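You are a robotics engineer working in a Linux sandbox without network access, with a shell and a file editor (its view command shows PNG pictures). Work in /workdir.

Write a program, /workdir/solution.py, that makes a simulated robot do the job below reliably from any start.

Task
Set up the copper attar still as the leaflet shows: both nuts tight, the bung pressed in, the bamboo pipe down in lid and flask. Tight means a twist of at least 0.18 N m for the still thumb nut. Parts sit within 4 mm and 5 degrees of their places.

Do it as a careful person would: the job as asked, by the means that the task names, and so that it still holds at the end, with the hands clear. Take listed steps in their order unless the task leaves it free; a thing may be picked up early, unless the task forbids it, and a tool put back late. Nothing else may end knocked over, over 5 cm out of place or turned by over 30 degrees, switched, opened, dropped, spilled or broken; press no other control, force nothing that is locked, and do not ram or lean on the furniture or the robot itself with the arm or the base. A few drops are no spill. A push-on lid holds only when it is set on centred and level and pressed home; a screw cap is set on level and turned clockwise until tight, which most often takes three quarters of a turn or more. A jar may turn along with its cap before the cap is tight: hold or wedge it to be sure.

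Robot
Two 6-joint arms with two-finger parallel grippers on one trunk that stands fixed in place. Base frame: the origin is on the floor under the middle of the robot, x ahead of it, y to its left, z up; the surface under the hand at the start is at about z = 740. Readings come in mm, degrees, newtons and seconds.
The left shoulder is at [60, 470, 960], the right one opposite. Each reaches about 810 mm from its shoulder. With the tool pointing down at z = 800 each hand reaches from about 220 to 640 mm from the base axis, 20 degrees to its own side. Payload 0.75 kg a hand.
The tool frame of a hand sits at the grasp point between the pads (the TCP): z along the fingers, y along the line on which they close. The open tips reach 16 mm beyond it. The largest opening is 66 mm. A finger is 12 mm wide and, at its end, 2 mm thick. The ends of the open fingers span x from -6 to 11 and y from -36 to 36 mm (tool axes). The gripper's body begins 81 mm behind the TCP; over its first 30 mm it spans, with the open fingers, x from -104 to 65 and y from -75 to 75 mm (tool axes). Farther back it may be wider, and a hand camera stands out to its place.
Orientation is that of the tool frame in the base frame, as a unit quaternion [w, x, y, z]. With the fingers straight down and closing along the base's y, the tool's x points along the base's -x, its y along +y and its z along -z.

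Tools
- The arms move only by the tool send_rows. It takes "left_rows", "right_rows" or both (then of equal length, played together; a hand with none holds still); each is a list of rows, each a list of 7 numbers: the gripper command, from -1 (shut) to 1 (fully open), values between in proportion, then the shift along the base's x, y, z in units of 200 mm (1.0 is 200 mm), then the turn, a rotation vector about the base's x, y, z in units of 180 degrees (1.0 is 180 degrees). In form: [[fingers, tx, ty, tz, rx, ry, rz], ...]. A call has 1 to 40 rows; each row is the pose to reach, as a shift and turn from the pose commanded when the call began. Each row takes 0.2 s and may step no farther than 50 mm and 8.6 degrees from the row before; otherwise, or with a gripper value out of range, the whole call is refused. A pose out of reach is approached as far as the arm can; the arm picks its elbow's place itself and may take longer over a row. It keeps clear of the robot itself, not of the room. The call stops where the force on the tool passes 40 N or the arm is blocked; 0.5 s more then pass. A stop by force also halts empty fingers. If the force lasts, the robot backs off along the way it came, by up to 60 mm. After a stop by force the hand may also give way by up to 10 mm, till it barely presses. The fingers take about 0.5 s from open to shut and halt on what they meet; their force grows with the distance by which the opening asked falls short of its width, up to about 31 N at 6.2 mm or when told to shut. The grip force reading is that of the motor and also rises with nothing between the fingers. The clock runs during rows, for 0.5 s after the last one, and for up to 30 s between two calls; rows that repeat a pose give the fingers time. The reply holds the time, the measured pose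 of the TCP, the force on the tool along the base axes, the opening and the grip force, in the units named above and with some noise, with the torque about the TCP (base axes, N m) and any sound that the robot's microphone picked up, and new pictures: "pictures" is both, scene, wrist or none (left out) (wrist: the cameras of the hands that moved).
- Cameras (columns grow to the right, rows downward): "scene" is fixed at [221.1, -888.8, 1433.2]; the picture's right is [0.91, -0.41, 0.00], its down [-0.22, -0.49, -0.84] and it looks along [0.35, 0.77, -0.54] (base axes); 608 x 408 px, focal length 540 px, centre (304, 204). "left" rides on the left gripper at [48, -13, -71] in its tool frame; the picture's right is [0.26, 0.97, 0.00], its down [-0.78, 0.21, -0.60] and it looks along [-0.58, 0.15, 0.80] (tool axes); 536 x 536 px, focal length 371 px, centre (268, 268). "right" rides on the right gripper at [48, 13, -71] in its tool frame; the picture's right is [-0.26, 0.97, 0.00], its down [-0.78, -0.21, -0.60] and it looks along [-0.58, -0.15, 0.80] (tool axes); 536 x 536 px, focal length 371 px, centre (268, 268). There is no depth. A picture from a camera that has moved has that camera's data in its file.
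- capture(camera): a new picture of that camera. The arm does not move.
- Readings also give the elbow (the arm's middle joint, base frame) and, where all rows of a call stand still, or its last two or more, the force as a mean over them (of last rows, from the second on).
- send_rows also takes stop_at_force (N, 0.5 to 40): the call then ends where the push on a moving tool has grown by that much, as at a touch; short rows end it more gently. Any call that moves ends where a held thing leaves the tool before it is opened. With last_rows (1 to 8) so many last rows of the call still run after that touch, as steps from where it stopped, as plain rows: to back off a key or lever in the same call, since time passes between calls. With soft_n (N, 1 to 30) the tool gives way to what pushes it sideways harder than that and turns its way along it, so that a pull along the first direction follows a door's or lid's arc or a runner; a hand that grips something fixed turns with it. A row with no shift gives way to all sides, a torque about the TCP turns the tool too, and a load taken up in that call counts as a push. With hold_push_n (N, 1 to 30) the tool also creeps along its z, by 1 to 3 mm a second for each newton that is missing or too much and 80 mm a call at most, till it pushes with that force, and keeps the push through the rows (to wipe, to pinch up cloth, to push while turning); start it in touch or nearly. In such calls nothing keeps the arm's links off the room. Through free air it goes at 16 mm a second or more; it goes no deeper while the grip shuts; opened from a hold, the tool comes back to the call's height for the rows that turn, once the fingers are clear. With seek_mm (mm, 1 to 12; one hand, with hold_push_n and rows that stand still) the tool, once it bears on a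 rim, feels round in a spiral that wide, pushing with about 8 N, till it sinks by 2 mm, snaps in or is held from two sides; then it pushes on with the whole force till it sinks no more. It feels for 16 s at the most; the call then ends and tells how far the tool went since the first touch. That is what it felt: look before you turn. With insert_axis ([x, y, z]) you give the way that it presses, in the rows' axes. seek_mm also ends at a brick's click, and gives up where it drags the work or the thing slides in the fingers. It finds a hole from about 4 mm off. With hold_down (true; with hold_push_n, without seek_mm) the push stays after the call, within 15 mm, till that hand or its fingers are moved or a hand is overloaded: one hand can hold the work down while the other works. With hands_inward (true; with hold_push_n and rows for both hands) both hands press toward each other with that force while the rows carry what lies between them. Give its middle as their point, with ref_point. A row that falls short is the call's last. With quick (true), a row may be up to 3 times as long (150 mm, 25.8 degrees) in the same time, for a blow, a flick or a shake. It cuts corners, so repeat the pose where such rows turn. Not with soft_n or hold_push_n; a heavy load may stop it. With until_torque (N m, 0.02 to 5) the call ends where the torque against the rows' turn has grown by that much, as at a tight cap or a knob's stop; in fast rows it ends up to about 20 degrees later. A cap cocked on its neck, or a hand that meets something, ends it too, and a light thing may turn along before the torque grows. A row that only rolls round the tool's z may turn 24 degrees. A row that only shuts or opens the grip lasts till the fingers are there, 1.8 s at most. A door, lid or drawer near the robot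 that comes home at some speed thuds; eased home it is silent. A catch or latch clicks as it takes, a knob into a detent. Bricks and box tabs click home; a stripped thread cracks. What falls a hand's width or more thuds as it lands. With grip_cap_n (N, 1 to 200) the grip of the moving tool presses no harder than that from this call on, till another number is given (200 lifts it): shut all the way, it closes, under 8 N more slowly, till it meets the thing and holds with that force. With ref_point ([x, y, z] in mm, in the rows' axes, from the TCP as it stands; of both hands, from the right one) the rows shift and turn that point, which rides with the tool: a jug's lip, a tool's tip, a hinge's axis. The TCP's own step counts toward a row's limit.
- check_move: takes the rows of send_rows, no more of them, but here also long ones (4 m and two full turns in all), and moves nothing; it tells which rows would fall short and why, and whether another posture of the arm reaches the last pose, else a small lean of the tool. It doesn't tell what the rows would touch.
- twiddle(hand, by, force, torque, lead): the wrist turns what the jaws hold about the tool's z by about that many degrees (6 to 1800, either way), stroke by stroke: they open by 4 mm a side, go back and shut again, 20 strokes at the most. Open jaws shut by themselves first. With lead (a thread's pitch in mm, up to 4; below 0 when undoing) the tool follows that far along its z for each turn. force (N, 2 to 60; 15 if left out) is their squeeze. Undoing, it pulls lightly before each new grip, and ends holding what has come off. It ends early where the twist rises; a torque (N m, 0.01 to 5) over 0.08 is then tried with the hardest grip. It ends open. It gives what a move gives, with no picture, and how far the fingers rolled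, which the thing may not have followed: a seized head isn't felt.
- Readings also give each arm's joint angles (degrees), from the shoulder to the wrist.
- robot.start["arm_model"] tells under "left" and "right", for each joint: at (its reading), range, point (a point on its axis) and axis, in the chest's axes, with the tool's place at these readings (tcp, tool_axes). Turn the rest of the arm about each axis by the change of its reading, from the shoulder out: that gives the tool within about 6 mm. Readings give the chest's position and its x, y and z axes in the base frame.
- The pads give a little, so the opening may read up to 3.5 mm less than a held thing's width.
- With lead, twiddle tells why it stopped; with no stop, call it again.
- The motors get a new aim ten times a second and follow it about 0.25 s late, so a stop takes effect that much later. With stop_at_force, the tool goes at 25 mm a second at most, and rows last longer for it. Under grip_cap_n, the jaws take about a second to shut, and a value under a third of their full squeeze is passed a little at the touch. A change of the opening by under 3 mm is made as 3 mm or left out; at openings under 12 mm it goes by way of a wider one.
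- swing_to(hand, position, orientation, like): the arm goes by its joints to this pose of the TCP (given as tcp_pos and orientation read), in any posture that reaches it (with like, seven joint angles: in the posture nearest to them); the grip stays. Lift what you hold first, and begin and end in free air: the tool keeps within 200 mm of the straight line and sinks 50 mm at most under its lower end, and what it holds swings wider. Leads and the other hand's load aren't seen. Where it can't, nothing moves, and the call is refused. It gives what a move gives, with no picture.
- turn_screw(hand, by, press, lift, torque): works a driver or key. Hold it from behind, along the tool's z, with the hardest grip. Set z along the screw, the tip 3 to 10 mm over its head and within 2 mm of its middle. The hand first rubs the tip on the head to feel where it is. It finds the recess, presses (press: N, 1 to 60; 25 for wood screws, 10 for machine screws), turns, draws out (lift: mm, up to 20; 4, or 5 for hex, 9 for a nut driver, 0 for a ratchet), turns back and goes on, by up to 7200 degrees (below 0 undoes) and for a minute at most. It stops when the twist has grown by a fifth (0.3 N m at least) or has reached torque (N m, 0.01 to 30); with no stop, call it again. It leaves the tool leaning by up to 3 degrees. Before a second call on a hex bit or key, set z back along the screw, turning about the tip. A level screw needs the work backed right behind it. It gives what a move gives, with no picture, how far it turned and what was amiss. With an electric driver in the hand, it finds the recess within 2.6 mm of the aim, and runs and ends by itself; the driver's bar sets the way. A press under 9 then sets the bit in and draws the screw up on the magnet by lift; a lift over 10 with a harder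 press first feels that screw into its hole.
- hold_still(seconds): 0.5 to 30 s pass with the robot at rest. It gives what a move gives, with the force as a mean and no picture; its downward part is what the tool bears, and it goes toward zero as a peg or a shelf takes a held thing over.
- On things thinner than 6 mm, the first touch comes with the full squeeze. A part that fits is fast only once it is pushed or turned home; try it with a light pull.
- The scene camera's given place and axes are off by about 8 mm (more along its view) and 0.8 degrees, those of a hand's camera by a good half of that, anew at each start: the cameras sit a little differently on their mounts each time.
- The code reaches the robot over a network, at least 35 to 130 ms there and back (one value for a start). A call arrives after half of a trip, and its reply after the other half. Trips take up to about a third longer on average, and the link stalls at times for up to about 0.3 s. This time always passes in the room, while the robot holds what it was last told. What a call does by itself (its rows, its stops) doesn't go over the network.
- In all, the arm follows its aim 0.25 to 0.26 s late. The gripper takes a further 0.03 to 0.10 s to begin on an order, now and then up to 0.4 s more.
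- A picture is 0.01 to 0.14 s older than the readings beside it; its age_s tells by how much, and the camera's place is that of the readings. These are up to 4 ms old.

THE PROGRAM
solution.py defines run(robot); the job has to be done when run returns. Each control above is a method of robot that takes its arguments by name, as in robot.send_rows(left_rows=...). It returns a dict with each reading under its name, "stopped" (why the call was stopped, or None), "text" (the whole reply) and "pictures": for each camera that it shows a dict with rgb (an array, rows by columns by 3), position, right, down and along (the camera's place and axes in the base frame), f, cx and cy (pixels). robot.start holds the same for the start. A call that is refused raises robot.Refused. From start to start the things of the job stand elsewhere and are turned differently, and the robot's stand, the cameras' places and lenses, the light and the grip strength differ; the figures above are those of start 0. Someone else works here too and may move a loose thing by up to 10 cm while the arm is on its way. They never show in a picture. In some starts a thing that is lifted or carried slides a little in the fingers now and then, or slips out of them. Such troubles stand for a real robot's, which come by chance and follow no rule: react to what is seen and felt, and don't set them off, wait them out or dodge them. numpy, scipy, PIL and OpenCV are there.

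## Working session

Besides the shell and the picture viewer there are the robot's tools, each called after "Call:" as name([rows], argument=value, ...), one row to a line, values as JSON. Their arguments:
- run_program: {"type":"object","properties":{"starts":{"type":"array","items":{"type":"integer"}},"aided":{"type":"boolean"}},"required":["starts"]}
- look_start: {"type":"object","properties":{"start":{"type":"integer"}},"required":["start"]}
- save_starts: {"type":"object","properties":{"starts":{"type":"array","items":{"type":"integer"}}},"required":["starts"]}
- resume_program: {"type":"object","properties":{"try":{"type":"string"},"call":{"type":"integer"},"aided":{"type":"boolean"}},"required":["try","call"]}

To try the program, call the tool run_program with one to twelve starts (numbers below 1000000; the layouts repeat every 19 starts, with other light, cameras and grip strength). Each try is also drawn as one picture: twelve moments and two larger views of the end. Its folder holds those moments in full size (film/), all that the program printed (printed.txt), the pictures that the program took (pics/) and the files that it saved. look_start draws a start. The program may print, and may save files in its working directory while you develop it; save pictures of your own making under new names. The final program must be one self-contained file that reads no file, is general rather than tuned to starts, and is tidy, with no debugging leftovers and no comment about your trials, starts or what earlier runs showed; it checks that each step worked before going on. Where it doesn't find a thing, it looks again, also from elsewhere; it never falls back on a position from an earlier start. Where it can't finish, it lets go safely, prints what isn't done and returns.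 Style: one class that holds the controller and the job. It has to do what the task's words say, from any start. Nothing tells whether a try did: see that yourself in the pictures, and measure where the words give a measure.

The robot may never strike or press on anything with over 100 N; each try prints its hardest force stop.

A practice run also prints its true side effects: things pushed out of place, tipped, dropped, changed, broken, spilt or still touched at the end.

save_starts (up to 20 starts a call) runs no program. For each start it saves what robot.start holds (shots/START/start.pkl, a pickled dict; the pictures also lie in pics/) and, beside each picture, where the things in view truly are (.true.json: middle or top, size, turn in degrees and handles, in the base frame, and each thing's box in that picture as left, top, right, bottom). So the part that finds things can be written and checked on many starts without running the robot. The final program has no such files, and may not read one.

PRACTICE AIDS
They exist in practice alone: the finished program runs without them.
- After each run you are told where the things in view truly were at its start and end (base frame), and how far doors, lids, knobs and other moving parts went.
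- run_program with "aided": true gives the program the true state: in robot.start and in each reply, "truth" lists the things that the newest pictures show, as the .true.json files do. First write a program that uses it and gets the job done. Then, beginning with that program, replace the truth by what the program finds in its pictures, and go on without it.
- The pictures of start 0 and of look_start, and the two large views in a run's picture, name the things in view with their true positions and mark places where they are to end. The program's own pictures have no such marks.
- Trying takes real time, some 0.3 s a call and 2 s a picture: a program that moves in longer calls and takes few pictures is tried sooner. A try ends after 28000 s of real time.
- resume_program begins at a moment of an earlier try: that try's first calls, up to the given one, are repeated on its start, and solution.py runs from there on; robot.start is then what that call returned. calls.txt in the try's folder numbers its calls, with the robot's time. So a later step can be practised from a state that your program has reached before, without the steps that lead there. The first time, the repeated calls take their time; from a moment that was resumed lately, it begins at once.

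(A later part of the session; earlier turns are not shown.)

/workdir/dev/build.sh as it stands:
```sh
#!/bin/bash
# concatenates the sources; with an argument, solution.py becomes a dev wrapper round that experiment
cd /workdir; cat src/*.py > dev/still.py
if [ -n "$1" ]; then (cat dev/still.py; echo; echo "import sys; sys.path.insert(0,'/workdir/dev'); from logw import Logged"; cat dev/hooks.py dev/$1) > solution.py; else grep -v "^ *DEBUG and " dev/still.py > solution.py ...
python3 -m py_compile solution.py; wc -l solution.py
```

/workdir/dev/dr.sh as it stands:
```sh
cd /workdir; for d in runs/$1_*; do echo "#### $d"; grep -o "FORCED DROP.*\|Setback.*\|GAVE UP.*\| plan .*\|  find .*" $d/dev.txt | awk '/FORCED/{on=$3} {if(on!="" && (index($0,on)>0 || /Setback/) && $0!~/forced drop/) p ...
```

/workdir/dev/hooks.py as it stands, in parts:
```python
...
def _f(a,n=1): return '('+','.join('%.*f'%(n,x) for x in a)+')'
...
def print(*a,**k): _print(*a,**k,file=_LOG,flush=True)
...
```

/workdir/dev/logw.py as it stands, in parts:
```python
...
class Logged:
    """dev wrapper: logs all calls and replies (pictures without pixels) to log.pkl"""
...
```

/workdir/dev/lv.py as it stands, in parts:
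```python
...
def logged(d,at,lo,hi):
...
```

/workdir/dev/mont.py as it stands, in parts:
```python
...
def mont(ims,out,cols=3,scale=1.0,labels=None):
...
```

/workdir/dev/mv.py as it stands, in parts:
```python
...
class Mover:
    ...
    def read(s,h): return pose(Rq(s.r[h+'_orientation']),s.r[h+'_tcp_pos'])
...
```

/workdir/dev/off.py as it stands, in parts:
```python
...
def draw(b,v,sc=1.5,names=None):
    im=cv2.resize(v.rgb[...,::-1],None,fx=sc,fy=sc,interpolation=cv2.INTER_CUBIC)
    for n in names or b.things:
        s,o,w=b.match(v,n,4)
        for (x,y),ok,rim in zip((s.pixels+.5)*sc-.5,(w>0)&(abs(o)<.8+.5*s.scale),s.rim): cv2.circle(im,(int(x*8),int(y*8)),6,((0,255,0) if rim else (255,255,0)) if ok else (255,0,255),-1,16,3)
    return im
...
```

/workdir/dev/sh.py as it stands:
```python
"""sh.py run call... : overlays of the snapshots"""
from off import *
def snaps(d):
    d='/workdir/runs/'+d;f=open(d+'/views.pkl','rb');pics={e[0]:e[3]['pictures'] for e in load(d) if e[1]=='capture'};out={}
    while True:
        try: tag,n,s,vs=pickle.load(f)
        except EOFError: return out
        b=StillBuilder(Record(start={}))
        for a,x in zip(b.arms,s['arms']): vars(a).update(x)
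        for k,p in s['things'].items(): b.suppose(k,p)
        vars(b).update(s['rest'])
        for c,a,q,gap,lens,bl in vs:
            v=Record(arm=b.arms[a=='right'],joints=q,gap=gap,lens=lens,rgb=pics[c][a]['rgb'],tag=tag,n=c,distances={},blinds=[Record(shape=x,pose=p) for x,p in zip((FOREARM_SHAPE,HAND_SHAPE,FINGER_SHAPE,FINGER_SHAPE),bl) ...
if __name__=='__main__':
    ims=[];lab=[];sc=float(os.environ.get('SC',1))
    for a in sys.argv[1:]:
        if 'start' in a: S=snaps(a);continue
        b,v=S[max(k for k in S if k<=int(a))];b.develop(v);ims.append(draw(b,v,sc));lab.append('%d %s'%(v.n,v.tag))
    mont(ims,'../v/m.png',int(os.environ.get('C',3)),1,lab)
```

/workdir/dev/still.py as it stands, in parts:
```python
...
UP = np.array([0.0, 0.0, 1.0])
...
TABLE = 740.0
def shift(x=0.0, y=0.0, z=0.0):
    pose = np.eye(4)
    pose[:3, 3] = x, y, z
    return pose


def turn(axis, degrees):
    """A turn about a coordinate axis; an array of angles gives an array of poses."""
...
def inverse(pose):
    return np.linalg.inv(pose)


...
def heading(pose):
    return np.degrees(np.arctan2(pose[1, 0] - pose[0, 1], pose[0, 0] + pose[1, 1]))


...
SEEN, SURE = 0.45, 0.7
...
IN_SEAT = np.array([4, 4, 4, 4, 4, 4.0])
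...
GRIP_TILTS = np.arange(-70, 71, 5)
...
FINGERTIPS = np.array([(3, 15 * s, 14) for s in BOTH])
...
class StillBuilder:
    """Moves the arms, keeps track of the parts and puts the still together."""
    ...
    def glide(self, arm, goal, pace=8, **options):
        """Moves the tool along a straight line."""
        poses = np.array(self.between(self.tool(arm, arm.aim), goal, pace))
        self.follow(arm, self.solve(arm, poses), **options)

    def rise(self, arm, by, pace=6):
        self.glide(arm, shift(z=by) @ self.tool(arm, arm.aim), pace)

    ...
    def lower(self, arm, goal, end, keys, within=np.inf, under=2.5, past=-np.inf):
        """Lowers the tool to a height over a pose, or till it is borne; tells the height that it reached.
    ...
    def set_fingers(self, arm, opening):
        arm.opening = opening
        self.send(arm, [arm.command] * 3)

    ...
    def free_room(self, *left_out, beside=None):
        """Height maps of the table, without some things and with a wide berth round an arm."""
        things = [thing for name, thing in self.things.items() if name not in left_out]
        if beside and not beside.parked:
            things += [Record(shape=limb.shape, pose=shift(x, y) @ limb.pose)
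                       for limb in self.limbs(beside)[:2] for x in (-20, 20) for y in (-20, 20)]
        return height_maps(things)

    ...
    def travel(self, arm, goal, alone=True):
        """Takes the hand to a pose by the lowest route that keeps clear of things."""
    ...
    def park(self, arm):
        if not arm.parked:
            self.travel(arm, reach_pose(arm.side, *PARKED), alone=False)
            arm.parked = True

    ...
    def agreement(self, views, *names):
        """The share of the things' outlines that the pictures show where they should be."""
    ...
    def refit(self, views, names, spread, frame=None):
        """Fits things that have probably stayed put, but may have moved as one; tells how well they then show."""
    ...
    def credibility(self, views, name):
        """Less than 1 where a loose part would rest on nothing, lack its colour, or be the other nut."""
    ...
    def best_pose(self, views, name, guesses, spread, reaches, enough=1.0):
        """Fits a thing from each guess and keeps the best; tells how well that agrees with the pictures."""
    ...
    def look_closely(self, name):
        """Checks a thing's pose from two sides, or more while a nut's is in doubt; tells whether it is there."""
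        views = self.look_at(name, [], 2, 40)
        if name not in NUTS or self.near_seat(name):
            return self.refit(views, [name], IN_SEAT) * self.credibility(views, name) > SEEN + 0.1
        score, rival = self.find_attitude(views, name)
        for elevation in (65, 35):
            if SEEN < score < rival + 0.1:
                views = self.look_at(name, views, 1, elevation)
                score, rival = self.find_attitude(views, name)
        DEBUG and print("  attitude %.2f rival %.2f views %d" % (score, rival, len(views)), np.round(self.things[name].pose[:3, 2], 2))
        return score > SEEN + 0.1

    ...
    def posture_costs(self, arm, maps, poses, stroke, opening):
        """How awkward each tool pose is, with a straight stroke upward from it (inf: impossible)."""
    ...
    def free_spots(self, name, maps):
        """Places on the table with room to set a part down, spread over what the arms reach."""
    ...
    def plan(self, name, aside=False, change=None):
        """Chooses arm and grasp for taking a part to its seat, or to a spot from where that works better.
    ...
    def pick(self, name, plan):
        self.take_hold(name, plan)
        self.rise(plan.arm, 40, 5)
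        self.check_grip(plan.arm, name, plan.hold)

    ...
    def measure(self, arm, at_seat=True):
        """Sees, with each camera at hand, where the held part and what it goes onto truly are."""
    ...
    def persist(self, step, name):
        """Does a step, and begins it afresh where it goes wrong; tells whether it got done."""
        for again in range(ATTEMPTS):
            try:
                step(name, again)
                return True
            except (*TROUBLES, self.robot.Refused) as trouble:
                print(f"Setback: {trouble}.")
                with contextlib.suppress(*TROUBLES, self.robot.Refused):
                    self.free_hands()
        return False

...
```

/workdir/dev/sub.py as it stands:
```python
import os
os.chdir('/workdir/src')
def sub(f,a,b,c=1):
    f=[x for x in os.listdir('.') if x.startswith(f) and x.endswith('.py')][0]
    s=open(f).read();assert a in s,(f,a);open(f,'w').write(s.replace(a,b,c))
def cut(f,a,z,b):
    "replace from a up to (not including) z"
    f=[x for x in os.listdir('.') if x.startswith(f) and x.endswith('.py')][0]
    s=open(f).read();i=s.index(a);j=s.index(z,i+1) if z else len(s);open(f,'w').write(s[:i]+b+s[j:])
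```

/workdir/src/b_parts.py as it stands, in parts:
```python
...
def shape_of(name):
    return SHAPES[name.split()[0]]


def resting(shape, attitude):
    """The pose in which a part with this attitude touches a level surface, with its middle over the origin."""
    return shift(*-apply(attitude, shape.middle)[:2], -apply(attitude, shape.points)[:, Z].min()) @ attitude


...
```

```bash
cd /workdir/dev; cat > x_tip2.py <<'E'
import os
ATTEMPTS=5
_s=int(os.getcwd().split('start')[1]) if 'start' in os.getcwd() else 0
_rng=np.random.default_rng(_s)
def topple(b,name,slant):
    global GRIP_TILTS
    keep=GRIP_TILTS;GRIP_TILTS=np.array([-40,-35,35,40])
    try: plan=b.plan(name,aside=True)
    finally: GRIP_TILTS=keep
    b.pick(name,plan);b.measure(plan.arm,False);arm=plan.arm;maps=b.free_room(name)
    A=np.array([turn(Z,h)@resting(shape_of(name),turn(X,slant)@turn(Z,s)) for h in range(0,360,20) for s in range(0,360,20)])
    spots=np.reshape([s@A for s in b.free_spots(name,maps)+[shift(*plan.source[:2,3],TABLE)] if s[0,3]>300],(-1,4,4))
    c=b.posture_costs(arm,maps,spots@inverse(arm.in_hand),40,plan.hold.opening)+_rng.uniform(0,15,len(spots));S=spots[c.argmin()];print('topple',name,c.min(),_f(S[:3,3]))
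    tool=S@inverse(arm.in_hand);b.travel(arm,shift(z=30)@tool);b.lower(arm,tool,0,FINGERTIPS);arm.held=None;b.set_fingers(arm,plan.hold.opening)
    b.glide(arm,S@shift(z=50)@inverse(S)@b.tool(arm,arm.aim));b.rise(arm,100);b.things[name].pose=plan.source;print(' FORCED DROP',name)
def run(robot):
    b=StillBuilder(Logged(robot));b.persist(b.get_ready,'parts')
    for name,slant in (('pot',88),('tub',85)):
        def lay(name,again): again or topple(b,name,slant)
        def install(name,again): b.install(name,again+1)
        b.persist(lay,name);b.persist(install,name) or print('\nGAVE UP',name)
    for a in b.arms: b.park(a)
E
cd /workdir; bash dev/build.sh x_tip2.py
```

```text
2293 solution.py
```

Call:
run_program(starts=[192,197,201,202,206])

```text
start 192: the program ran to its end; ended at 489 s after 237 calls; force stops 0; side effects: none; picture: runs/063_start192/film.png
truly, at the start (base frame, mm): clay stove middle [416.0, -57.0, 787.0], turned -90.0 degrees; spirit burner middle [251.0, 492.0, 757.0], turned 34.0 degrees; still pot middle [447.0, 209.0, 800.0], turned -100.0 degrees; steam sieve middle [477.0, 456.0, 785.0], turned -89.0 degrees; petal basket middle [371.0, 388.0, 770.0], turned 91.0 degrees; sealing ring middle [248.0, 19.0, 744.0], turned -96.0 degrees; still lid middle [255.0, 223.0, 766.0], turned -8.0 degrees; cooling tub middle [429.0, -316.0, 772.0], turned 171.0 degrees; receiver flask middle [411.0, -452.0, 802.0], turned 175.0 degrees; bamboo pipe middle [277.0, -417.0, 811.0], turned -77.0 degrees; still thumb nut middle [537.0, -151.0, 748.0], turned 88.0 degrees; still thumb nut middle [239.0, -4.0, 748.0], turned -89.0 degrees; cork bung middle [576.0, -219.0, 752.0], turned -65.0 degrees; nut holder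 middle [260.0, -115.0, 750.0], turned -90.0 degrees; pipe holder middle [277.0, -417.0, 782.0], turned -77.0 degrees
truly, at the end (base frame, mm): clay stove middle [416.0, -57.0, 787.0], turned -90.0 degrees; spirit burner middle [251.0, 492.0, 757.0], turned 34.0 degrees; still pot middle [416.0, 30.0, 855.0], turned 90.0 degrees; steam sieve middle [477.0, 456.0, 785.0], turned -89.0 degrees; petal basket middle [371.0, 388.0, 770.0], turned 91.0 degrees; sealing ring middle [248.0, 19.0, 744.0], turned -96.0 degrees; still lid middle [255.0, 223.0, 766.0], turned -8.0 degrees; cooling tub middle [416.0, -147.0, 787.0], turned -26.0 degrees; receiver flask middle [411.0, -452.0, 802.0], turned 175.0 degrees; bamboo pipe middle [277.0, -417.0, 811.0], turned -77.0 degrees; still thumb nut middle [537.0, -151.0, 748.0], turned 88.0 degrees; still thumb nut middle [239.0, -4.0, 748.0], turned -89.0 degrees; cork bung middle [576.0, -219.0, 752.0], turned -65.0 degrees; pipe holder middle [277.0, -417.0, 782.0], turned -77.0 degrees

start 197: the program ran to its end; ended at 1153 s after 612 calls; force stops 0; side effects: none; picture: runs/063_start197/film.png
truly, at the start (base frame, mm): clay stove middle [505.0, -35.0, 787.0], turned -88.0 degrees; spirit burner middle [293.0, 401.0, 757.0], turned 110.0 degrees; still pot middle [489.0, 241.0, 800.0], turned -89.0 degrees; steam sieve middle [610.0, 377.0, 785.0], turned -88.0 degrees; petal basket middle [433.0, 414.0, 770.0], turned -20.0 degrees; sealing ring middle [323.0, 23.0, 744.0], turned -90.0 degrees; still lid middle [314.0, 207.0, 766.0], turned -8.0 degrees; cooling tub middle [494.0, -318.0, 772.0], turned -174.0 degrees; receiver flask middle [545.0, -472.0, 802.0], turned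 -27.0 degrees; bamboo pipe middle [383.0, -391.0, 811.0], turned -89.0 degrees; still thumb nut middle [305.0, -352.0, 748.0], turned -78.0 degrees; still thumb nut middle [377.0, 12.0, 756.0], turned 45.0 degrees; cork bung middle [372.0, -162.0, 752.0], turned 14.0 degrees; nut holder middle [310.0, -115.0, 750.0], turned -90.0 degrees; pipe holder middle [383.0, -391.0, 782.0], turned -89.0 degrees
truly, at the end (base frame, mm): clay stove middle [505.0, -35.0, 787.0], turned -88.0 degrees; spirit burner middle [293.0, 401.0, 757.0], turned 110.0 degrees; still pot middle [502.0, 51.0, 855.0], turned -88.0 degrees; steam sieve middle [610.0, 377.0, 785.0], turned -88.0 degrees; petal basket middle [417.0, 431.0, 770.0], turned -35.0 degrees; sealing ring middle [323.0, 23.0, 744.0], turned -90.0 degrees; still lid middle [314.0, 207.0, 766.0], turned -8.0 degrees; cooling tub middle [508.0, -123.0, 787.0], turned -88.0 degrees; receiver flask middle [545.0, -472.0, 802.0], turned -27.0 degrees; bamboo pipe middle [383.0, -391.0, 811.0], turned -89.0 degrees; still thumb nut middle [305.0, -352.0, 748.0], turned -78.0 degrees; still thumb nut middle [377.0, 12.0, 756.0], turned 45.0 degrees; cork bung middle [372.0, -162.0, 752.0], turned 14.0 degrees; pipe holder middle [383.0, -391.0, 782.0], turned -89.0 degrees

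start 201: the program ran to its end; ended at 505 s after 267 calls; force stops 0; side effects: none; picture: runs/063_start201/film.png
truly, at the start (base frame, mm): clay stove middle [430.0, -57.0, 787.0], turned -93.0 degrees; spirit burner middle [268.0, 477.0, 757.0], turned -149.0 degrees; still pot middle [482.0, 221.0, 800.0], turned -91.0 degrees; steam sieve middle [503.0, 438.0, 785.0], turned -147.0 degrees; petal basket middle [326.0, 376.0, 770.0], turned -4.0 degrees; sealing ring middle [253.0, 56.0, 744.0], turned 179.0 degrees; still lid middle [275.0, 218.0, 766.0], turned 0.0 degrees; cooling tub middle [551.0, -334.0, 772.0], turned -33.0 degrees; receiver flask middle [512.0, -523.0, 802.0], turned 85.0 degrees; bamboo pipe middle [391.0, -384.0, 811.0], turned -107.0 degrees; still thumb nut middle [214.0, -341.0, 748.0], turned 0.0 degrees; still thumb nut middle [213.0, -33.0, 748.0], turned -100.0 degrees; cork bung middle [251.0, -238.0, 752.0], turned -94.0 degrees; nut holder middle [260.0, -115.0, 750.0], turned -90.0 degrees; pipe holder middle [391.0, -384.0, 782.0], turned -107.0 degrees
truly, at the end (base frame, mm): clay stove middle [430.0, -57.0, 787.0], turned -93.0 degrees; spirit burner middle [268.0, 477.0, 757.0], turned -149.0 degrees; still pot middle [435.0, 29.0, 855.0], turned -93.0 degrees; steam sieve middle [503.0, 438.0, 785.0], turned -147.0 degrees; petal basket middle [326.0, 376.0, 770.0], turned -4.0 degrees; sealing ring middle [253.0, 56.0, 744.0], turned 179.0 degrees; still lid middle [275.0, 218.0, 766.0], turned 0.0 degrees; cooling tub middle [426.0, -145.0, 787.0], turned 111.0 degrees; receiver flask middle [512.0, -523.0, 802.0], turned 85.0 degrees; bamboo pipe middle [391.0, -384.0, 811.0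], turned -107.0 degrees; still thumb nut middle [214.0, -341.0, 748.0], turned 0.0 degrees; still thumb nut middle [213.0, -33.0, 748.0], turned -100.0 degrees; cork bung middle [251.0, -238.0, 752.0], turned -94.0 degrees; pipe holder middle [391.0, -384.0, 782.0], turned -107.0 degrees

start 202: the program ran to its end; ended at 1185 s after 691 calls; force stops 0; side effects: none; picture: runs/063_start202/film.png
truly, at the start (base frame, mm): clay stove middle [474.0, -121.0, 787.0], turned -87.0 degrees; spirit burner middle [301.0, 351.0, 757.0], turned 28.0 degrees; still pot middle [540.0, 196.0, 800.0], turned -84.0 degrees; steam sieve middle [536.0, 386.0, 785.0], turned 116.0 degrees; petal basket middle [410.0, 353.0, 770.0], turned 0.0 degrees; sealing ring middle [303.0, -28.0, 744.0], turned -87.0 degrees; still lid middle [315.0, 174.0, 766.0], turned 12.0 degrees; cooling tub middle [657.0, -324.0, 772.0], turned 177.0 degrees; receiver flask middle [643.0, -532.0, 802.0], turned 130.0 degrees; bamboo pipe middle [379.0, -458.0, 811.0], turned -82.0 degrees; still thumb nut middle [247.0, -185.0, 748.0], turned -6.0 degrees; still thumb nut middle [315.0, -294.0, 748.0], turned 92.0 degrees; cork bung middle [283.0, -480.0, 752.0], turned -166.0 degrees; pipe holder middle [379.0, -458.0, 782.0], turned -82.0 degrees; nut holder middle [310.0, -165.0, 750.0], turned -90.0 degrees; leaflet middle [768.0, -23.0, 873.0], turned -85.0 degrees
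truly, at the end (base frame, mm): clay stove middle [474.0, -121.0, 787.0], turned -87.0 degrees; spirit burner middle [301.0, 351.0, 757.0], turned 28.0 degrees; still pot middle [520.0, 244.0, 800.0], turned 65.0 degrees; steam sieve middle [536.0, 386.0, 785.0], turned 116.0 degrees; petal basket middle [410.0, 353.0, 770.0], turned 0.0 degrees; sealing ring middle [303.0, -28.0, 744.0], turned -87.0 degrees; still lid middle [315.0, 174.0, 766.0], turned 12.0 degrees; cooling tub middle [478.0, -212.0, 787.0], turned 151.0 degrees; receiver flask middle [643.0, -532.0, 802.0], turned 130.0 degrees; bamboo pipe middle [379.0, -458.0, 811.0], turned -82.0 degrees; still thumb nut middle [247.0, -185.0, 748.0], turned -6.0 degrees; still thumb nut middle [315.0, -294.0, 748.0], turned 92.0 degrees; cork bung middle [283.0, -480.0, 752.0], turned -166.0 degrees; pipe holder middle [379.0, -458.0, 782.0], turned -82.0 degrees

start 206: the program ran to its end; ended at 672 s after 325 calls; force stops 0; side effects: none; picture: runs/063_start206/film.png
truly, at the start (base frame, mm): clay stove middle [475.0, -7.0, 787.0], turned -88.0 degrees; spirit burner middle [314.0, 450.0, 757.0], turned 23.0 degrees; still pot middle [523.0, 286.0, 800.0], turned 92.0 degrees; steam sieve middle [698.0, 450.0, 785.0], turned 102.0 degrees; petal basket middle [501.0, 523.0, 770.0], turned -158.0 degrees; sealing ring middle [303.0, 89.0, 744.0], turned -85.0 degrees; still lid middle [319.0, 298.0, 766.0], turned -12.0 degrees; cooling tub middle [488.0, -266.0, 772.0], turned -100.0 degrees; receiver flask middle [659.0, -377.0, 802.0], turned 144.0 degrees; bamboo pipe middle [308.0, -324.0, 811.0], turned -92.0 degrees; still thumb nut middle [246.0, -193.0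, 748.0], turned 156.0 degrees; still thumb nut middle [238.0, 112.0, 751.0], turned 100.0 degrees; cork bung middle [373.0, -343.0, 752.0], turned -8.0 degrees; nut holder middle [310.0, -65.0, 750.0], turned -90.0 degrees; pipe holder middle [308.0, -324.0, 782.0], turned -92.0 degrees
truly, at the end (base frame, mm): clay stove middle [475.0, -7.0, 787.0], turned -88.0 degrees; spirit burner middle [314.0, 450.0, 757.0], turned 23.0 degrees; still pot middle [472.0, 81.0, 855.0], turned 92.0 degrees; steam sieve middle [698.0, 450.0, 785.0], turned 102.0 degrees; petal basket middle [502.0, 523.0, 770.0], turned -158.0 degrees; sealing ring middle [303.0, 89.0, 744.0], turned -85.0 degrees; still lid middle [319.0, 298.0, 766.0], turned -12.0 degrees; cooling tub middle [479.0, -97.0, 787.0], turned -16.0 degrees; receiver flask middle [659.0, -377.0, 802.0], turned 144.0 degrees; bamboo pipe middle [308.0, -324.0, 811.0], turned -92.0 degrees; cork bung middle [373.0, -343.0, 752.0], turned -8.0 degrees; pipe holder middle [308.0, -324.0, 782.0], turned -92.0 degrees
```

```bash
cd /workdir; bash dev/dr.sh 063 | sed 's/^ plan //; s/Setback: /  !/' | cut -c1-80 | awk '{printf "%s%s", (/^####|FORCED/?"\n":" | "), $0}' | cut -c1-900; echo; grep -A14 "FORCED DROP pot" runs/063_start202/dev.txt | cut -c1-330
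```

```text
#### runs/063_start192
FORCED DROP pot |   find pot True (388.9,221.6,740.0) lean 0 | pot left cost 2.1 tilt 1 w 15 at (389,222,740) lean 0 
FORCED DROP tub |   find tub True (453.5,-329.0,791.7) lean 83 | tub right cost 11.7 tilt 36 w 3.2 at (454,-330,791) lean 83 
#### runs/063_start197
FORCED DROP pot |   find pot True (494.0,256.2,795.6) lean 85 | pot left cost 13.1 tilt 36 w 15 at (493,256,798) lean 88  |   !the pot isn't in the fingers. | pot left cost 13.1 tilt 41 w 15 at (503,298,797) lean 88  |   !the pot doesn't go into its seat. | pot left cost 2.8 tilt 9 w 15 at (478,232,740) lean 0  |   !the pot doesn't go into its seat. | pot left cost 3.3 tilt 1 w 15 at (480,232,740) lean 0 
FORCED DROP tub |   find tub True (492.1,-359.6,790.2) lean 83 | tub right cost 12.0 tilt 41 w 3.2 at (492,-360,791) lean 83 
#### runs/063_start201
FORCED DROP pot |   find pot True (456.5,173.0,740.0) lean 0 | pot left cost 2.2 tilt 1 w 15 at (457,173,740) lean 0 
FORCED DROP tub |   find tub True (311.2,-344.0,790.1) lean 82 | tub right cost 10.7 tilt 27 w 3.2 at (311,-344,790) lean 83 
#### runs/063_start202
FORCED DROP pot | pot left cost 4.5 tilt 19 w 15 at (504,180,740) lean 0  |   !the pot doesn't go into its seat. | pot left cost 7.8 tilt 29 w 15 at (511,240,740) lean 0  |   !the pot doesn't go into its seat. | pot left cost 9.2 tilt 19 w 15 at (514,240,740) lean 0  |   !the pot doesn't go into its seat. | pot left cost 11.7 tilt 41 w 15 at (511,239,740) lean 0  |   !the left fingers don't get round the part. | pot left cost 11.3 tilt 41 w 15 at (514,248,740) lean 0  |   !the left fingers don't get round the part. | GAVE UP pot |   !the right arm stopped: stopped in row 7 (right hand): the held thing left the |   !the right arm stopped: stopped in row 10 (right hand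): the held thing left th
#### runs/063_start206
FORCED DROP pot |   find pot True (421.0,380.7,790.5) lean 84 | pot left cost 13.3 tilt 36 w 15 at (421,380,798) lean 88 
FORCED DROP tub |   find tub True (491.9,-236.4,791.2) lean 82 | tub right cost 10.7 tilt 27 w 3.2 at (492,-236,791) lean 82  |   !the right arm stopped: stopped in row 16 (right hand): the held thing left th |   find tub True (433.6,-202.0,748.9) lean 11 | tub right cost 2.9 tilt 16 w 3.2 at (434,-201,749) lean 12 

 22.9/3.4!3 | FORCED DROP pot

== saved insta_pot call 84 t=175 cpu 34
  pot [0.23, 0.3, 0.69]  close#89 pot True 0.75
 plan pot left cost 4.5 tilt 19 w 15 at (504,180,740) lean 0 
  confirm#92 0.77 34.2/0.3 17.7/0.4 11.2/0.5 7.6/0.3 5.9/0.2 |  confirm#98 0.87 0.3/2.3 0.7/0.3 |  gap 15.0
  stove [0.74, 0.71]  pot [0.35, 0.69]  hold#109 (0.0,-1.4,1.2,5.5,3.7,8.0)
 28.6/4.0 17.6/4.7 15.4/4.5 16.4/3.6 14.0/1.2 | 12.8/2.0 11.8/2.0 11.9/2.4 11.8/2.0 |  stove [0.82, 0.79]  pot [0.73, 0.69]  hold#120 (-0.0,-1.5,1.3,5.2,3.3,8.0)
  misfit 1.9 z12.0 t1.1
  stove [0.79, 0.77]  pot [0.72, 0.69]  hold#128 (0.0,-1.5,1.3,5.4,4.6,7.8)
 44.1/4.4 29.8/0.4 17.7/1.4 14.9/0.9 | 11.8/1.2!1 11.2/1.8 11.0/1.7!7 |  stove [0.82, 0.79]  pot [0.67, 0.64]  hold#137 (0.1,-1.4,1.3,4.9,5.2,7.4)
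  misfit 2.4 z11.6 t1.3
  stove [0.84, 0.82]  pot [0.73, 0.71]  hold#146 (0.2,-1.3,0.7,6.3,4.3,7.4)
 35.1/3.5 23.2/4.7 14.0/3.9 14.2/2.7 14.3/1.3 14.3/1.3 | 12.8/2.0 11.7/1.6 11.5/1.6 11.5/1.7 |  stove [0.86, 0.83]  pot [0.72, 0.67]  hold#158 (0.2,-1.3,0.6,6.7,3.7,7.5)
  misfit 1.1 z11.1 t0.3
```

```bash
cd /workdir; sed -n '/insta_pot/,/GAVE UP/p' runs/063_start202/dev.txt | grep -v "^  stove" | sed 's/  stove \[[^]]*\]//' | cut -c1-200 | sed -n 17,52p; cd dev; python3 - <<'E'
from sh import *
for d in('063_start202',):
    S=snaps(d);print([(k) for k in S if 100<k<330])
E
```

```text
Setback: the pot doesn't go into its seat.
 17.1/3.2 9.0/2.2 5.5/0.9 4.0/0.4 3.5/0.7 | 1.5/1.2 -0.1/1.4 -1.7/1.5!3 |  pot [0.71, 0.69]  close#245 pot True 0.72
 plan pot left cost 7.8 tilt 29 w 15 at (511,240,740) lean 0 
  confirm#247 0.82 33.2/1.0 16.7/0.8 10.4/0.6 7.0/1.0 5.4/1.4 |  confirm#253 0.83 2.6/0.8 0.0/1.3 -1.6/0.5 |  gap 16.1
 25.3/5.3 23.3/3.0 21.3/1.7 19.2/1.2 19.2/0.9 15.9/0.2 12.6/0.8 | 11.8/2.5 11.3/2.9 11.3/3.2!2 |  pot [0.73, 0.72]  hold#279 (5.3,-0.9,0.2,5.7,1.6,15.7)
  misfit 2.3 z11.8 t0.6
 41.1/3.1 41.8/0.8 40.1/2.2 40.0/2.3!3 |  pot [0.27, 0.62]  hold#294 (11.4,-1.7,-3.0,23.0,6.0,28.0)
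  misfit 26.0 z30.2 t18.8
 38.8/5.4 39.3/1.3 38.1/0.9 33.7/1.2 20.4/3.0 17.5/2.0 16.7/0.4 15.1/0.4 | 12.0/1.5 12.0/2.5 11.9/2.6!3 |  pot [0.73, 0.7]  hold#316 (10.4,-3.2,-3.7,24.1,8.6,26.2)
  misfit 1.8 z11.8 t0.5
 38.3/6.0 38.1/1.5 36.2/0.3 21.1/2.2 18.8/1.5 16.5/1.5 14.4/1.2 | 12.5/0.8 12.2/2.9 12.0/3.5!1 11.8/3.4!3 |  pot [0.75, 0.73]  hold#337 (9.6,-3.7,-3.9,25.2,10.3,24.9)
  misfit 3.0 z12.0 t0.9
 42.5/5.1 44.7/0.8 |  pot [0.76, 0.72]  hold#349 (9.9,-3.8,-4.9,25.9,11.9,25.0)
  misfit 0.2 z44.7 t0.3
 38.7/5.8 26.0/2.5 18.9/2.4 16.7/0.9 14.4/1.2 | 12.6/0.9 12.0/1.3 11.6/4.1!2 11.7/4.1!2 |  pot [0.69, 0.66]  hold#369 (10.0,-3.9,-4.9,26.9,12.6,25.0)
  misfit 3.5 z11.9 t1.1
Setback: the pot doesn't go into its seat.
 17.3/4.3 8.8/2.5 6.6/1.3 4.6/1.5 2.3/1.6 | 0.5/0.5 0.0/2.2!2 -0.3/3.5!4 |  pot [0.45, 0.69]  close#392 pot True 0.72
 plan pot left cost 9.2 tilt 19 w 15 at (514,240,740) lean 0 
  confirm#394 0.84 31.3/0.8 17.5/0.6 10.4/0.5 6.2/1.6 |  confirm#399 0.81 1.5/1.2 0.3/1.1 0.9/1.0 0.4/0.8 |  gap 16.1
 30.1/4.6 25.2/2.0 25.1/1.1 21.1/0.8 13.4/1.1 | 12.9/0.7 11.0/1.4 11.0/3.1 10.9/3.2!1 11.1/3.6!9 |  pot [0.71, 0.7]  hold#425 (0.5,-0.7,0.4,3.6,-0.7,5.9)
  misfit 1.9 z11.5 t0.8
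 42.5/3.8 42.6/1.6 42.5/0.3 38.6/0.5 20.5/1.2 12.5/3.5 12.9/1.5 12.9/1.3 | 11.8/2.2 12.0/3.4!3 |  pot [0.69, 0.65]  hold#446 (1.5,-0.6,0.2,3.5,0.7,6.8)
  misfit 3.4 z12.1 t1.0
 34.6/4.8 24.0/2.6 23.7/1.4 20.5/1.0 17.9/1.2 14.8/1.7 14.0/1.2 | 11.8/2.3 11.7/2.3 11.6/2.3 11.6/2.4!6 |  pot [0.7, 0.67]  hold#468 (1.5,-0.7,0.7,4.3,-1.3,7.3)
  misfit 2.4 z11.3 t0.7
 40.8/4.5 39.0/1.4 36.4/1.8 21.7/3.0 18.3/2.8 16.8/1.5 15.7/1.2 13.1/1.1 | 11.3/2.2 11.5/3.1!4 |  pot [0.7, 0.68]  hold#489 (1.5,-0.7,0.4,3.4,-0.4,6.8)
  misfit 2.8 z12.1 t0.8
 36.7/5.0 26.2/1.9 18.2/1.9 18.3/1.8 19.0/1.4 17.9/1.6 17.0/1.9 15.1/1.1 | 11.7/2.9!1 11.7/3.3!3 |  pot [0.72, 0.71]  hold#510 (1.5,-0.7,0.4,3.7,0.3,7.2)
  misfit 3.3 z11.9 t1.1
 35.0/5.2 22.4/3.2 22.4/0.9 20.4/0.2 17.1/1.5 17.1/1.3 17.9/0.6 15.4/1.2 15.4/1.7 15.1/1.2 | 11.3/2.4 11.2/3.7!5 |  pot [0.7, 0.69]  hold#533 (1.3,-0.7,0.5,3.8,-1.5,7.2)
  misfit 2.0 z11.5 t0.8
Setback: the pot doesn't go into its seat.
 18.4/3.6 9.2/2.2 4.1/1.6 2.6/2.0 | 0.5/0.3 -0.2/1.0 -0.9/1.3!2 -1.0/1.6!6 |  pot [0.69, 0.67]  close#556 pot True 0.70
 plan pot left cost 11.7 tilt 41 w 15 at (511,239,740) lean 0 
  confirm#559 0.62 33.4/1.5 27.9/5.7!10 |  confirm#562 0.62 25.8/14.7!14 |Setback: the left fingers don't get round the part.
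[108, 109, 119, 120, 127, 128, 136, 137, 145, 146, 157, 158, 165, 166, 178, 179, 186, 187, 200, 201, 209, 210, 221, 222, 243, 245, 247, 253, 265, 266, 278, 279, 287, 288, 293, 294, 302, 303, 315, 316, 323, 324]
```

```bash
cd /workdir/dev; SC=1 C=3 python3 sh.py 063_start202 119 120 243 245 253 279
```

```text
(no output)
```

View /workdir/v/m.png

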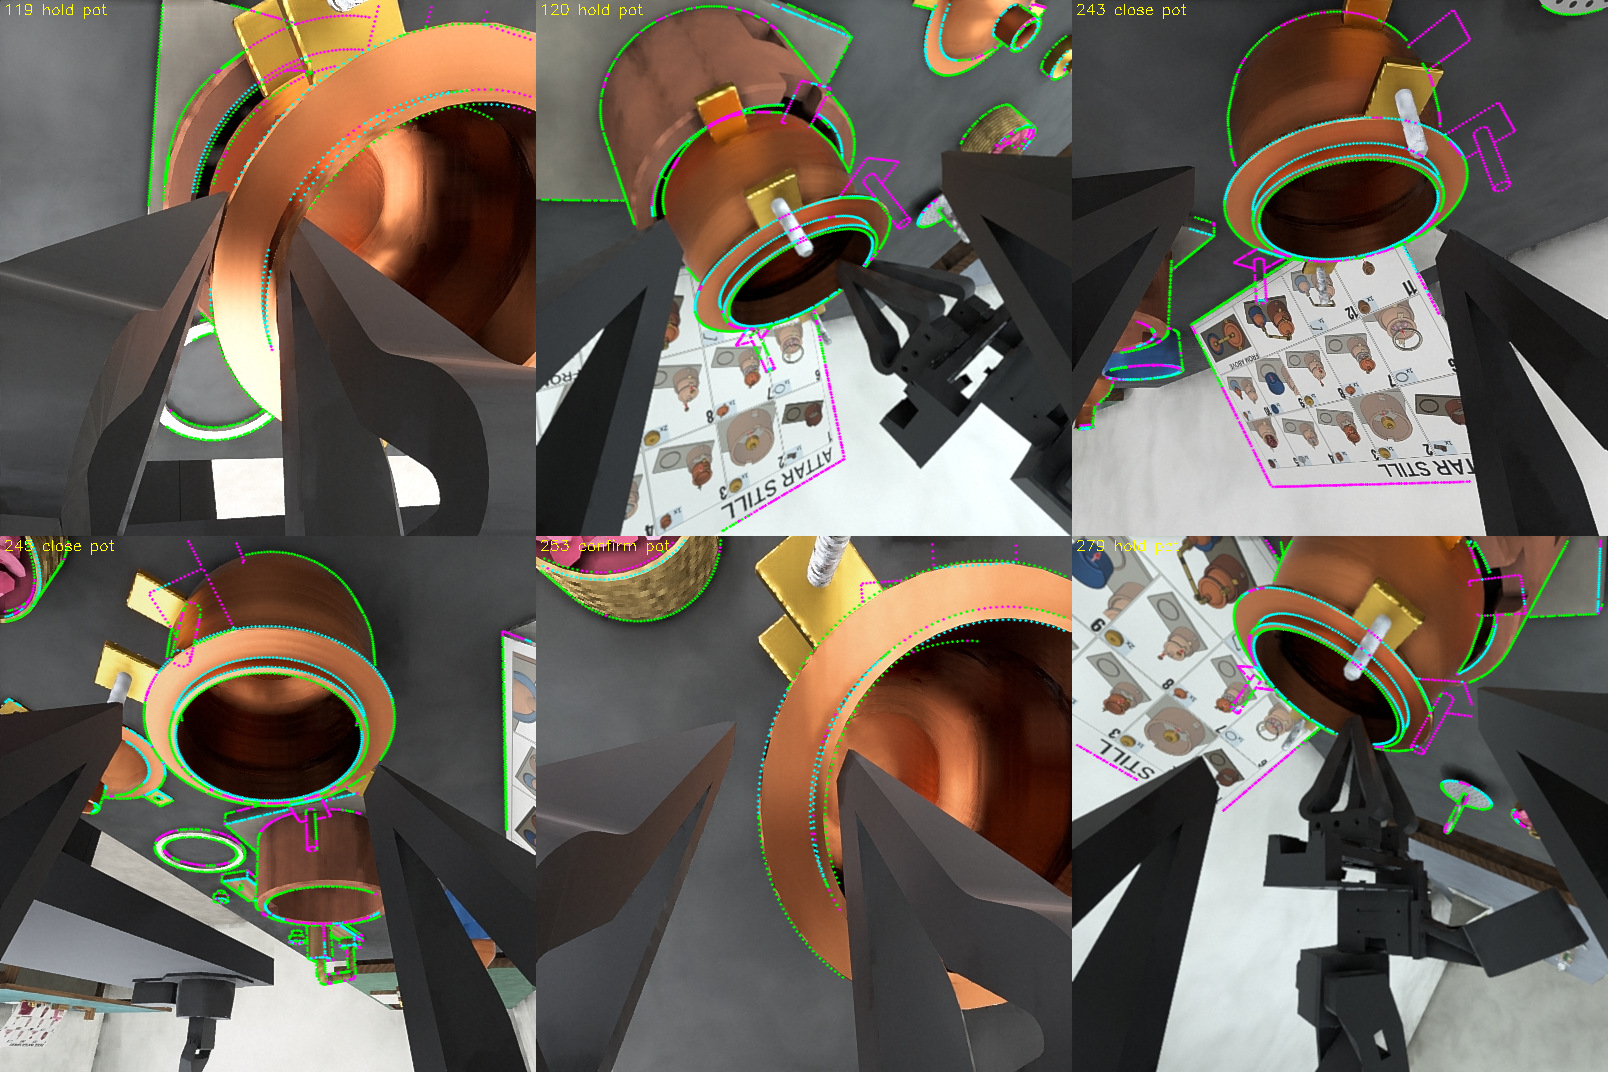

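```bash
cd /workdir/dev; python3 - <<'E'
from sub import *
sub('g_','''            return self.refit(views, [name], IN_SEAT) * self.credibility(views, name) > SEEN + 0.1
''','''            score = self.refit(views, [name], IN_SEAT) * self.credibility(views, name)
            if shape_of(name).period == 180:  # its round body agrees at any turn, its ears only at one
                spun = self.things[name].pose @ turn(Z, np.arange(0, 180, 4))
                score = self.best_pose(views, name, spun, IN_SEAT / 2, (8, 4))
            return score > SEEN + 0.1
''')
E
bash build.sh x_tip2.py; cat > t1.py <<'E'
from lv import *
import re
for d in sorted(sum((glob.glob('/workdir/runs/%s*'%a) for a in sys.argv[1:]),[])):
    d=d.split('/')[-1];T=open('/workdir/runs/%s/dev.txt'%d).read()
    for at,name,res in re.findall(r'close#(\d+) (pot|lid) (\w+ \S+)',T):
        at=int(at);b,V=logged(d,at,at-6,at);V=V[-2:];t=time.time();b.look_at=lambda *a:V;P=b.things[name].pose;r=b.look_closely(name)
        print(d,at,name,res,'now',r,'%.2f spin %.0f'%(b.agreement(V,name),(heading(inverse(P)@b.things[name].pose)+90)%180-90),'%ds'%(time.time()-t),flush=True)
E
(timeout 570 python3 t1.py 063 > /tmp/a.txt 2>&1 &) ; timeout 570 python3 t1.py 061; cat /tmp/a.txt
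```

```text
2297 solution.py
061_start190 133 pot True 0.91 now True 0.90 spin 0 15s
061_start190 548 lid True 0.98 now True 0.98 spin -0 5s
061_start192 134 pot False 0.37 now False 0.41 spin 4 27s
061_start192 146 pot True 0.87 now True 0.88 spin 0 12s
061_start193 376 lid True 0.96 now True 0.96 spin -0 11s
061_start195 130 pot True 0.82 now True 0.81 spin -0 24s
061_start195 344 lid True 0.98 now True 0.98 spin -0 9s
061_start196 411 lid True 0.97 now True 0.96 spin 0 7s
061_start197 134 pot False 0.29 now False 0.29 spin 40 5s
061_start197 145 pot True 0.93 now True 0.93 spin 0 8s
061_start197 163 pot True 0.78 now True 0.90 spin -14 9s
061_start197 179 pot True 0.87 now True 0.87 spin -0 13s
061_start197 195 pot True 0.72 now True 0.88 spin -58 11s
061_start197 211 pot True 0.72 now True 0.86 spin -57 12s
061_start198 174 pot False 0.29 now False 0.35 spin 72 19s
061_start198 188 pot True 0.85 now True 0.86 spin -0 11s
061_start198 206 pot True 0.67 now True 0.85 spin -48 19s
061_start198 225 pot True 0.80 now True 0.90 spin 8 11s
061_start198 235 pot True 0.92 now True 0.91 spin 0 4s
061_start198 245 pot True 0.89 now True 0.89 spin -0 4s
063_start192 94 pot False 0.36 now False 0.46 spin -36 20s
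063_start192 106 pot True 0.90 now True 0.89 spin 0 11s
063_start197 91 pot False 0.32 now False 0.33 spin -13 25s
063_start197 103 pot True 0.92 now True 0.92 spin 0 10s
063_start197 130 pot True 0.71 now True 0.83 spin 17 20s
063_start197 289 pot True 0.72 now True 0.86 spin 23 22s
063_start197 445 pot True 0.71 now True 0.83 spin 19 14s
063_start201 91 pot False 0.48 now True 0.91 spin 3 10s
063_start201 104 pot True 0.86 now True 0.85 spin -0 14s
063_start202 89 pot True 0.75 now True 0.91 spin 35 11s
063_start202 245 pot True 0.72 now True 0.88 spin 35 14s
063_start202 392 pot True 0.72 now True 0.89 spin 34 11s
063_start202 556 pot True 0.70 now True 0.88 spin 34 20s
063_start202 571 pot True 0.70 now True 0.89 spin 37 16s
063_start206 94 pot False 0.21 now False 0.22 spin 5 12s
063_start206 105 pot True 0.91 now True 0.90 spin 0 9s
```

```bash
cd /workdir/dev; grep -o "close#[0-9]* sieve.*" ../runs/062_start203/dev.txt ../runs/062_start197/dev.txt ../runs/062_start205/dev.txt; cat > t1.py <<'E'
from lv import *
import re
ims=[]
for d in ('062_start203','062_start197','062_start205'):
    T=open('/workdir/runs/%s/dev.txt'%d).read();at=int(re.findall(r'close#(\d+) sieve',T)[0])
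    b,V=logged(d,at,at+1,at+12);ims+=[draw(b,v,.75,['stove']) for v in V[:3]]
mont(ims,'../v/m.png',3,1)
E
python3 t1.py
```

```text
../runs/062_start203/dev.txt:close#221 sieve False 0.42
../runs/062_start203/dev.txt:close#236 sieve False 0.31
../runs/062_start197/dev.txt:close#191 sieve False 0.07
../runs/062_start205/dev.txt:close#269 sieve False 0.26
../runs/062_start205/dev.txt:close#281 sieve False 0.42
```

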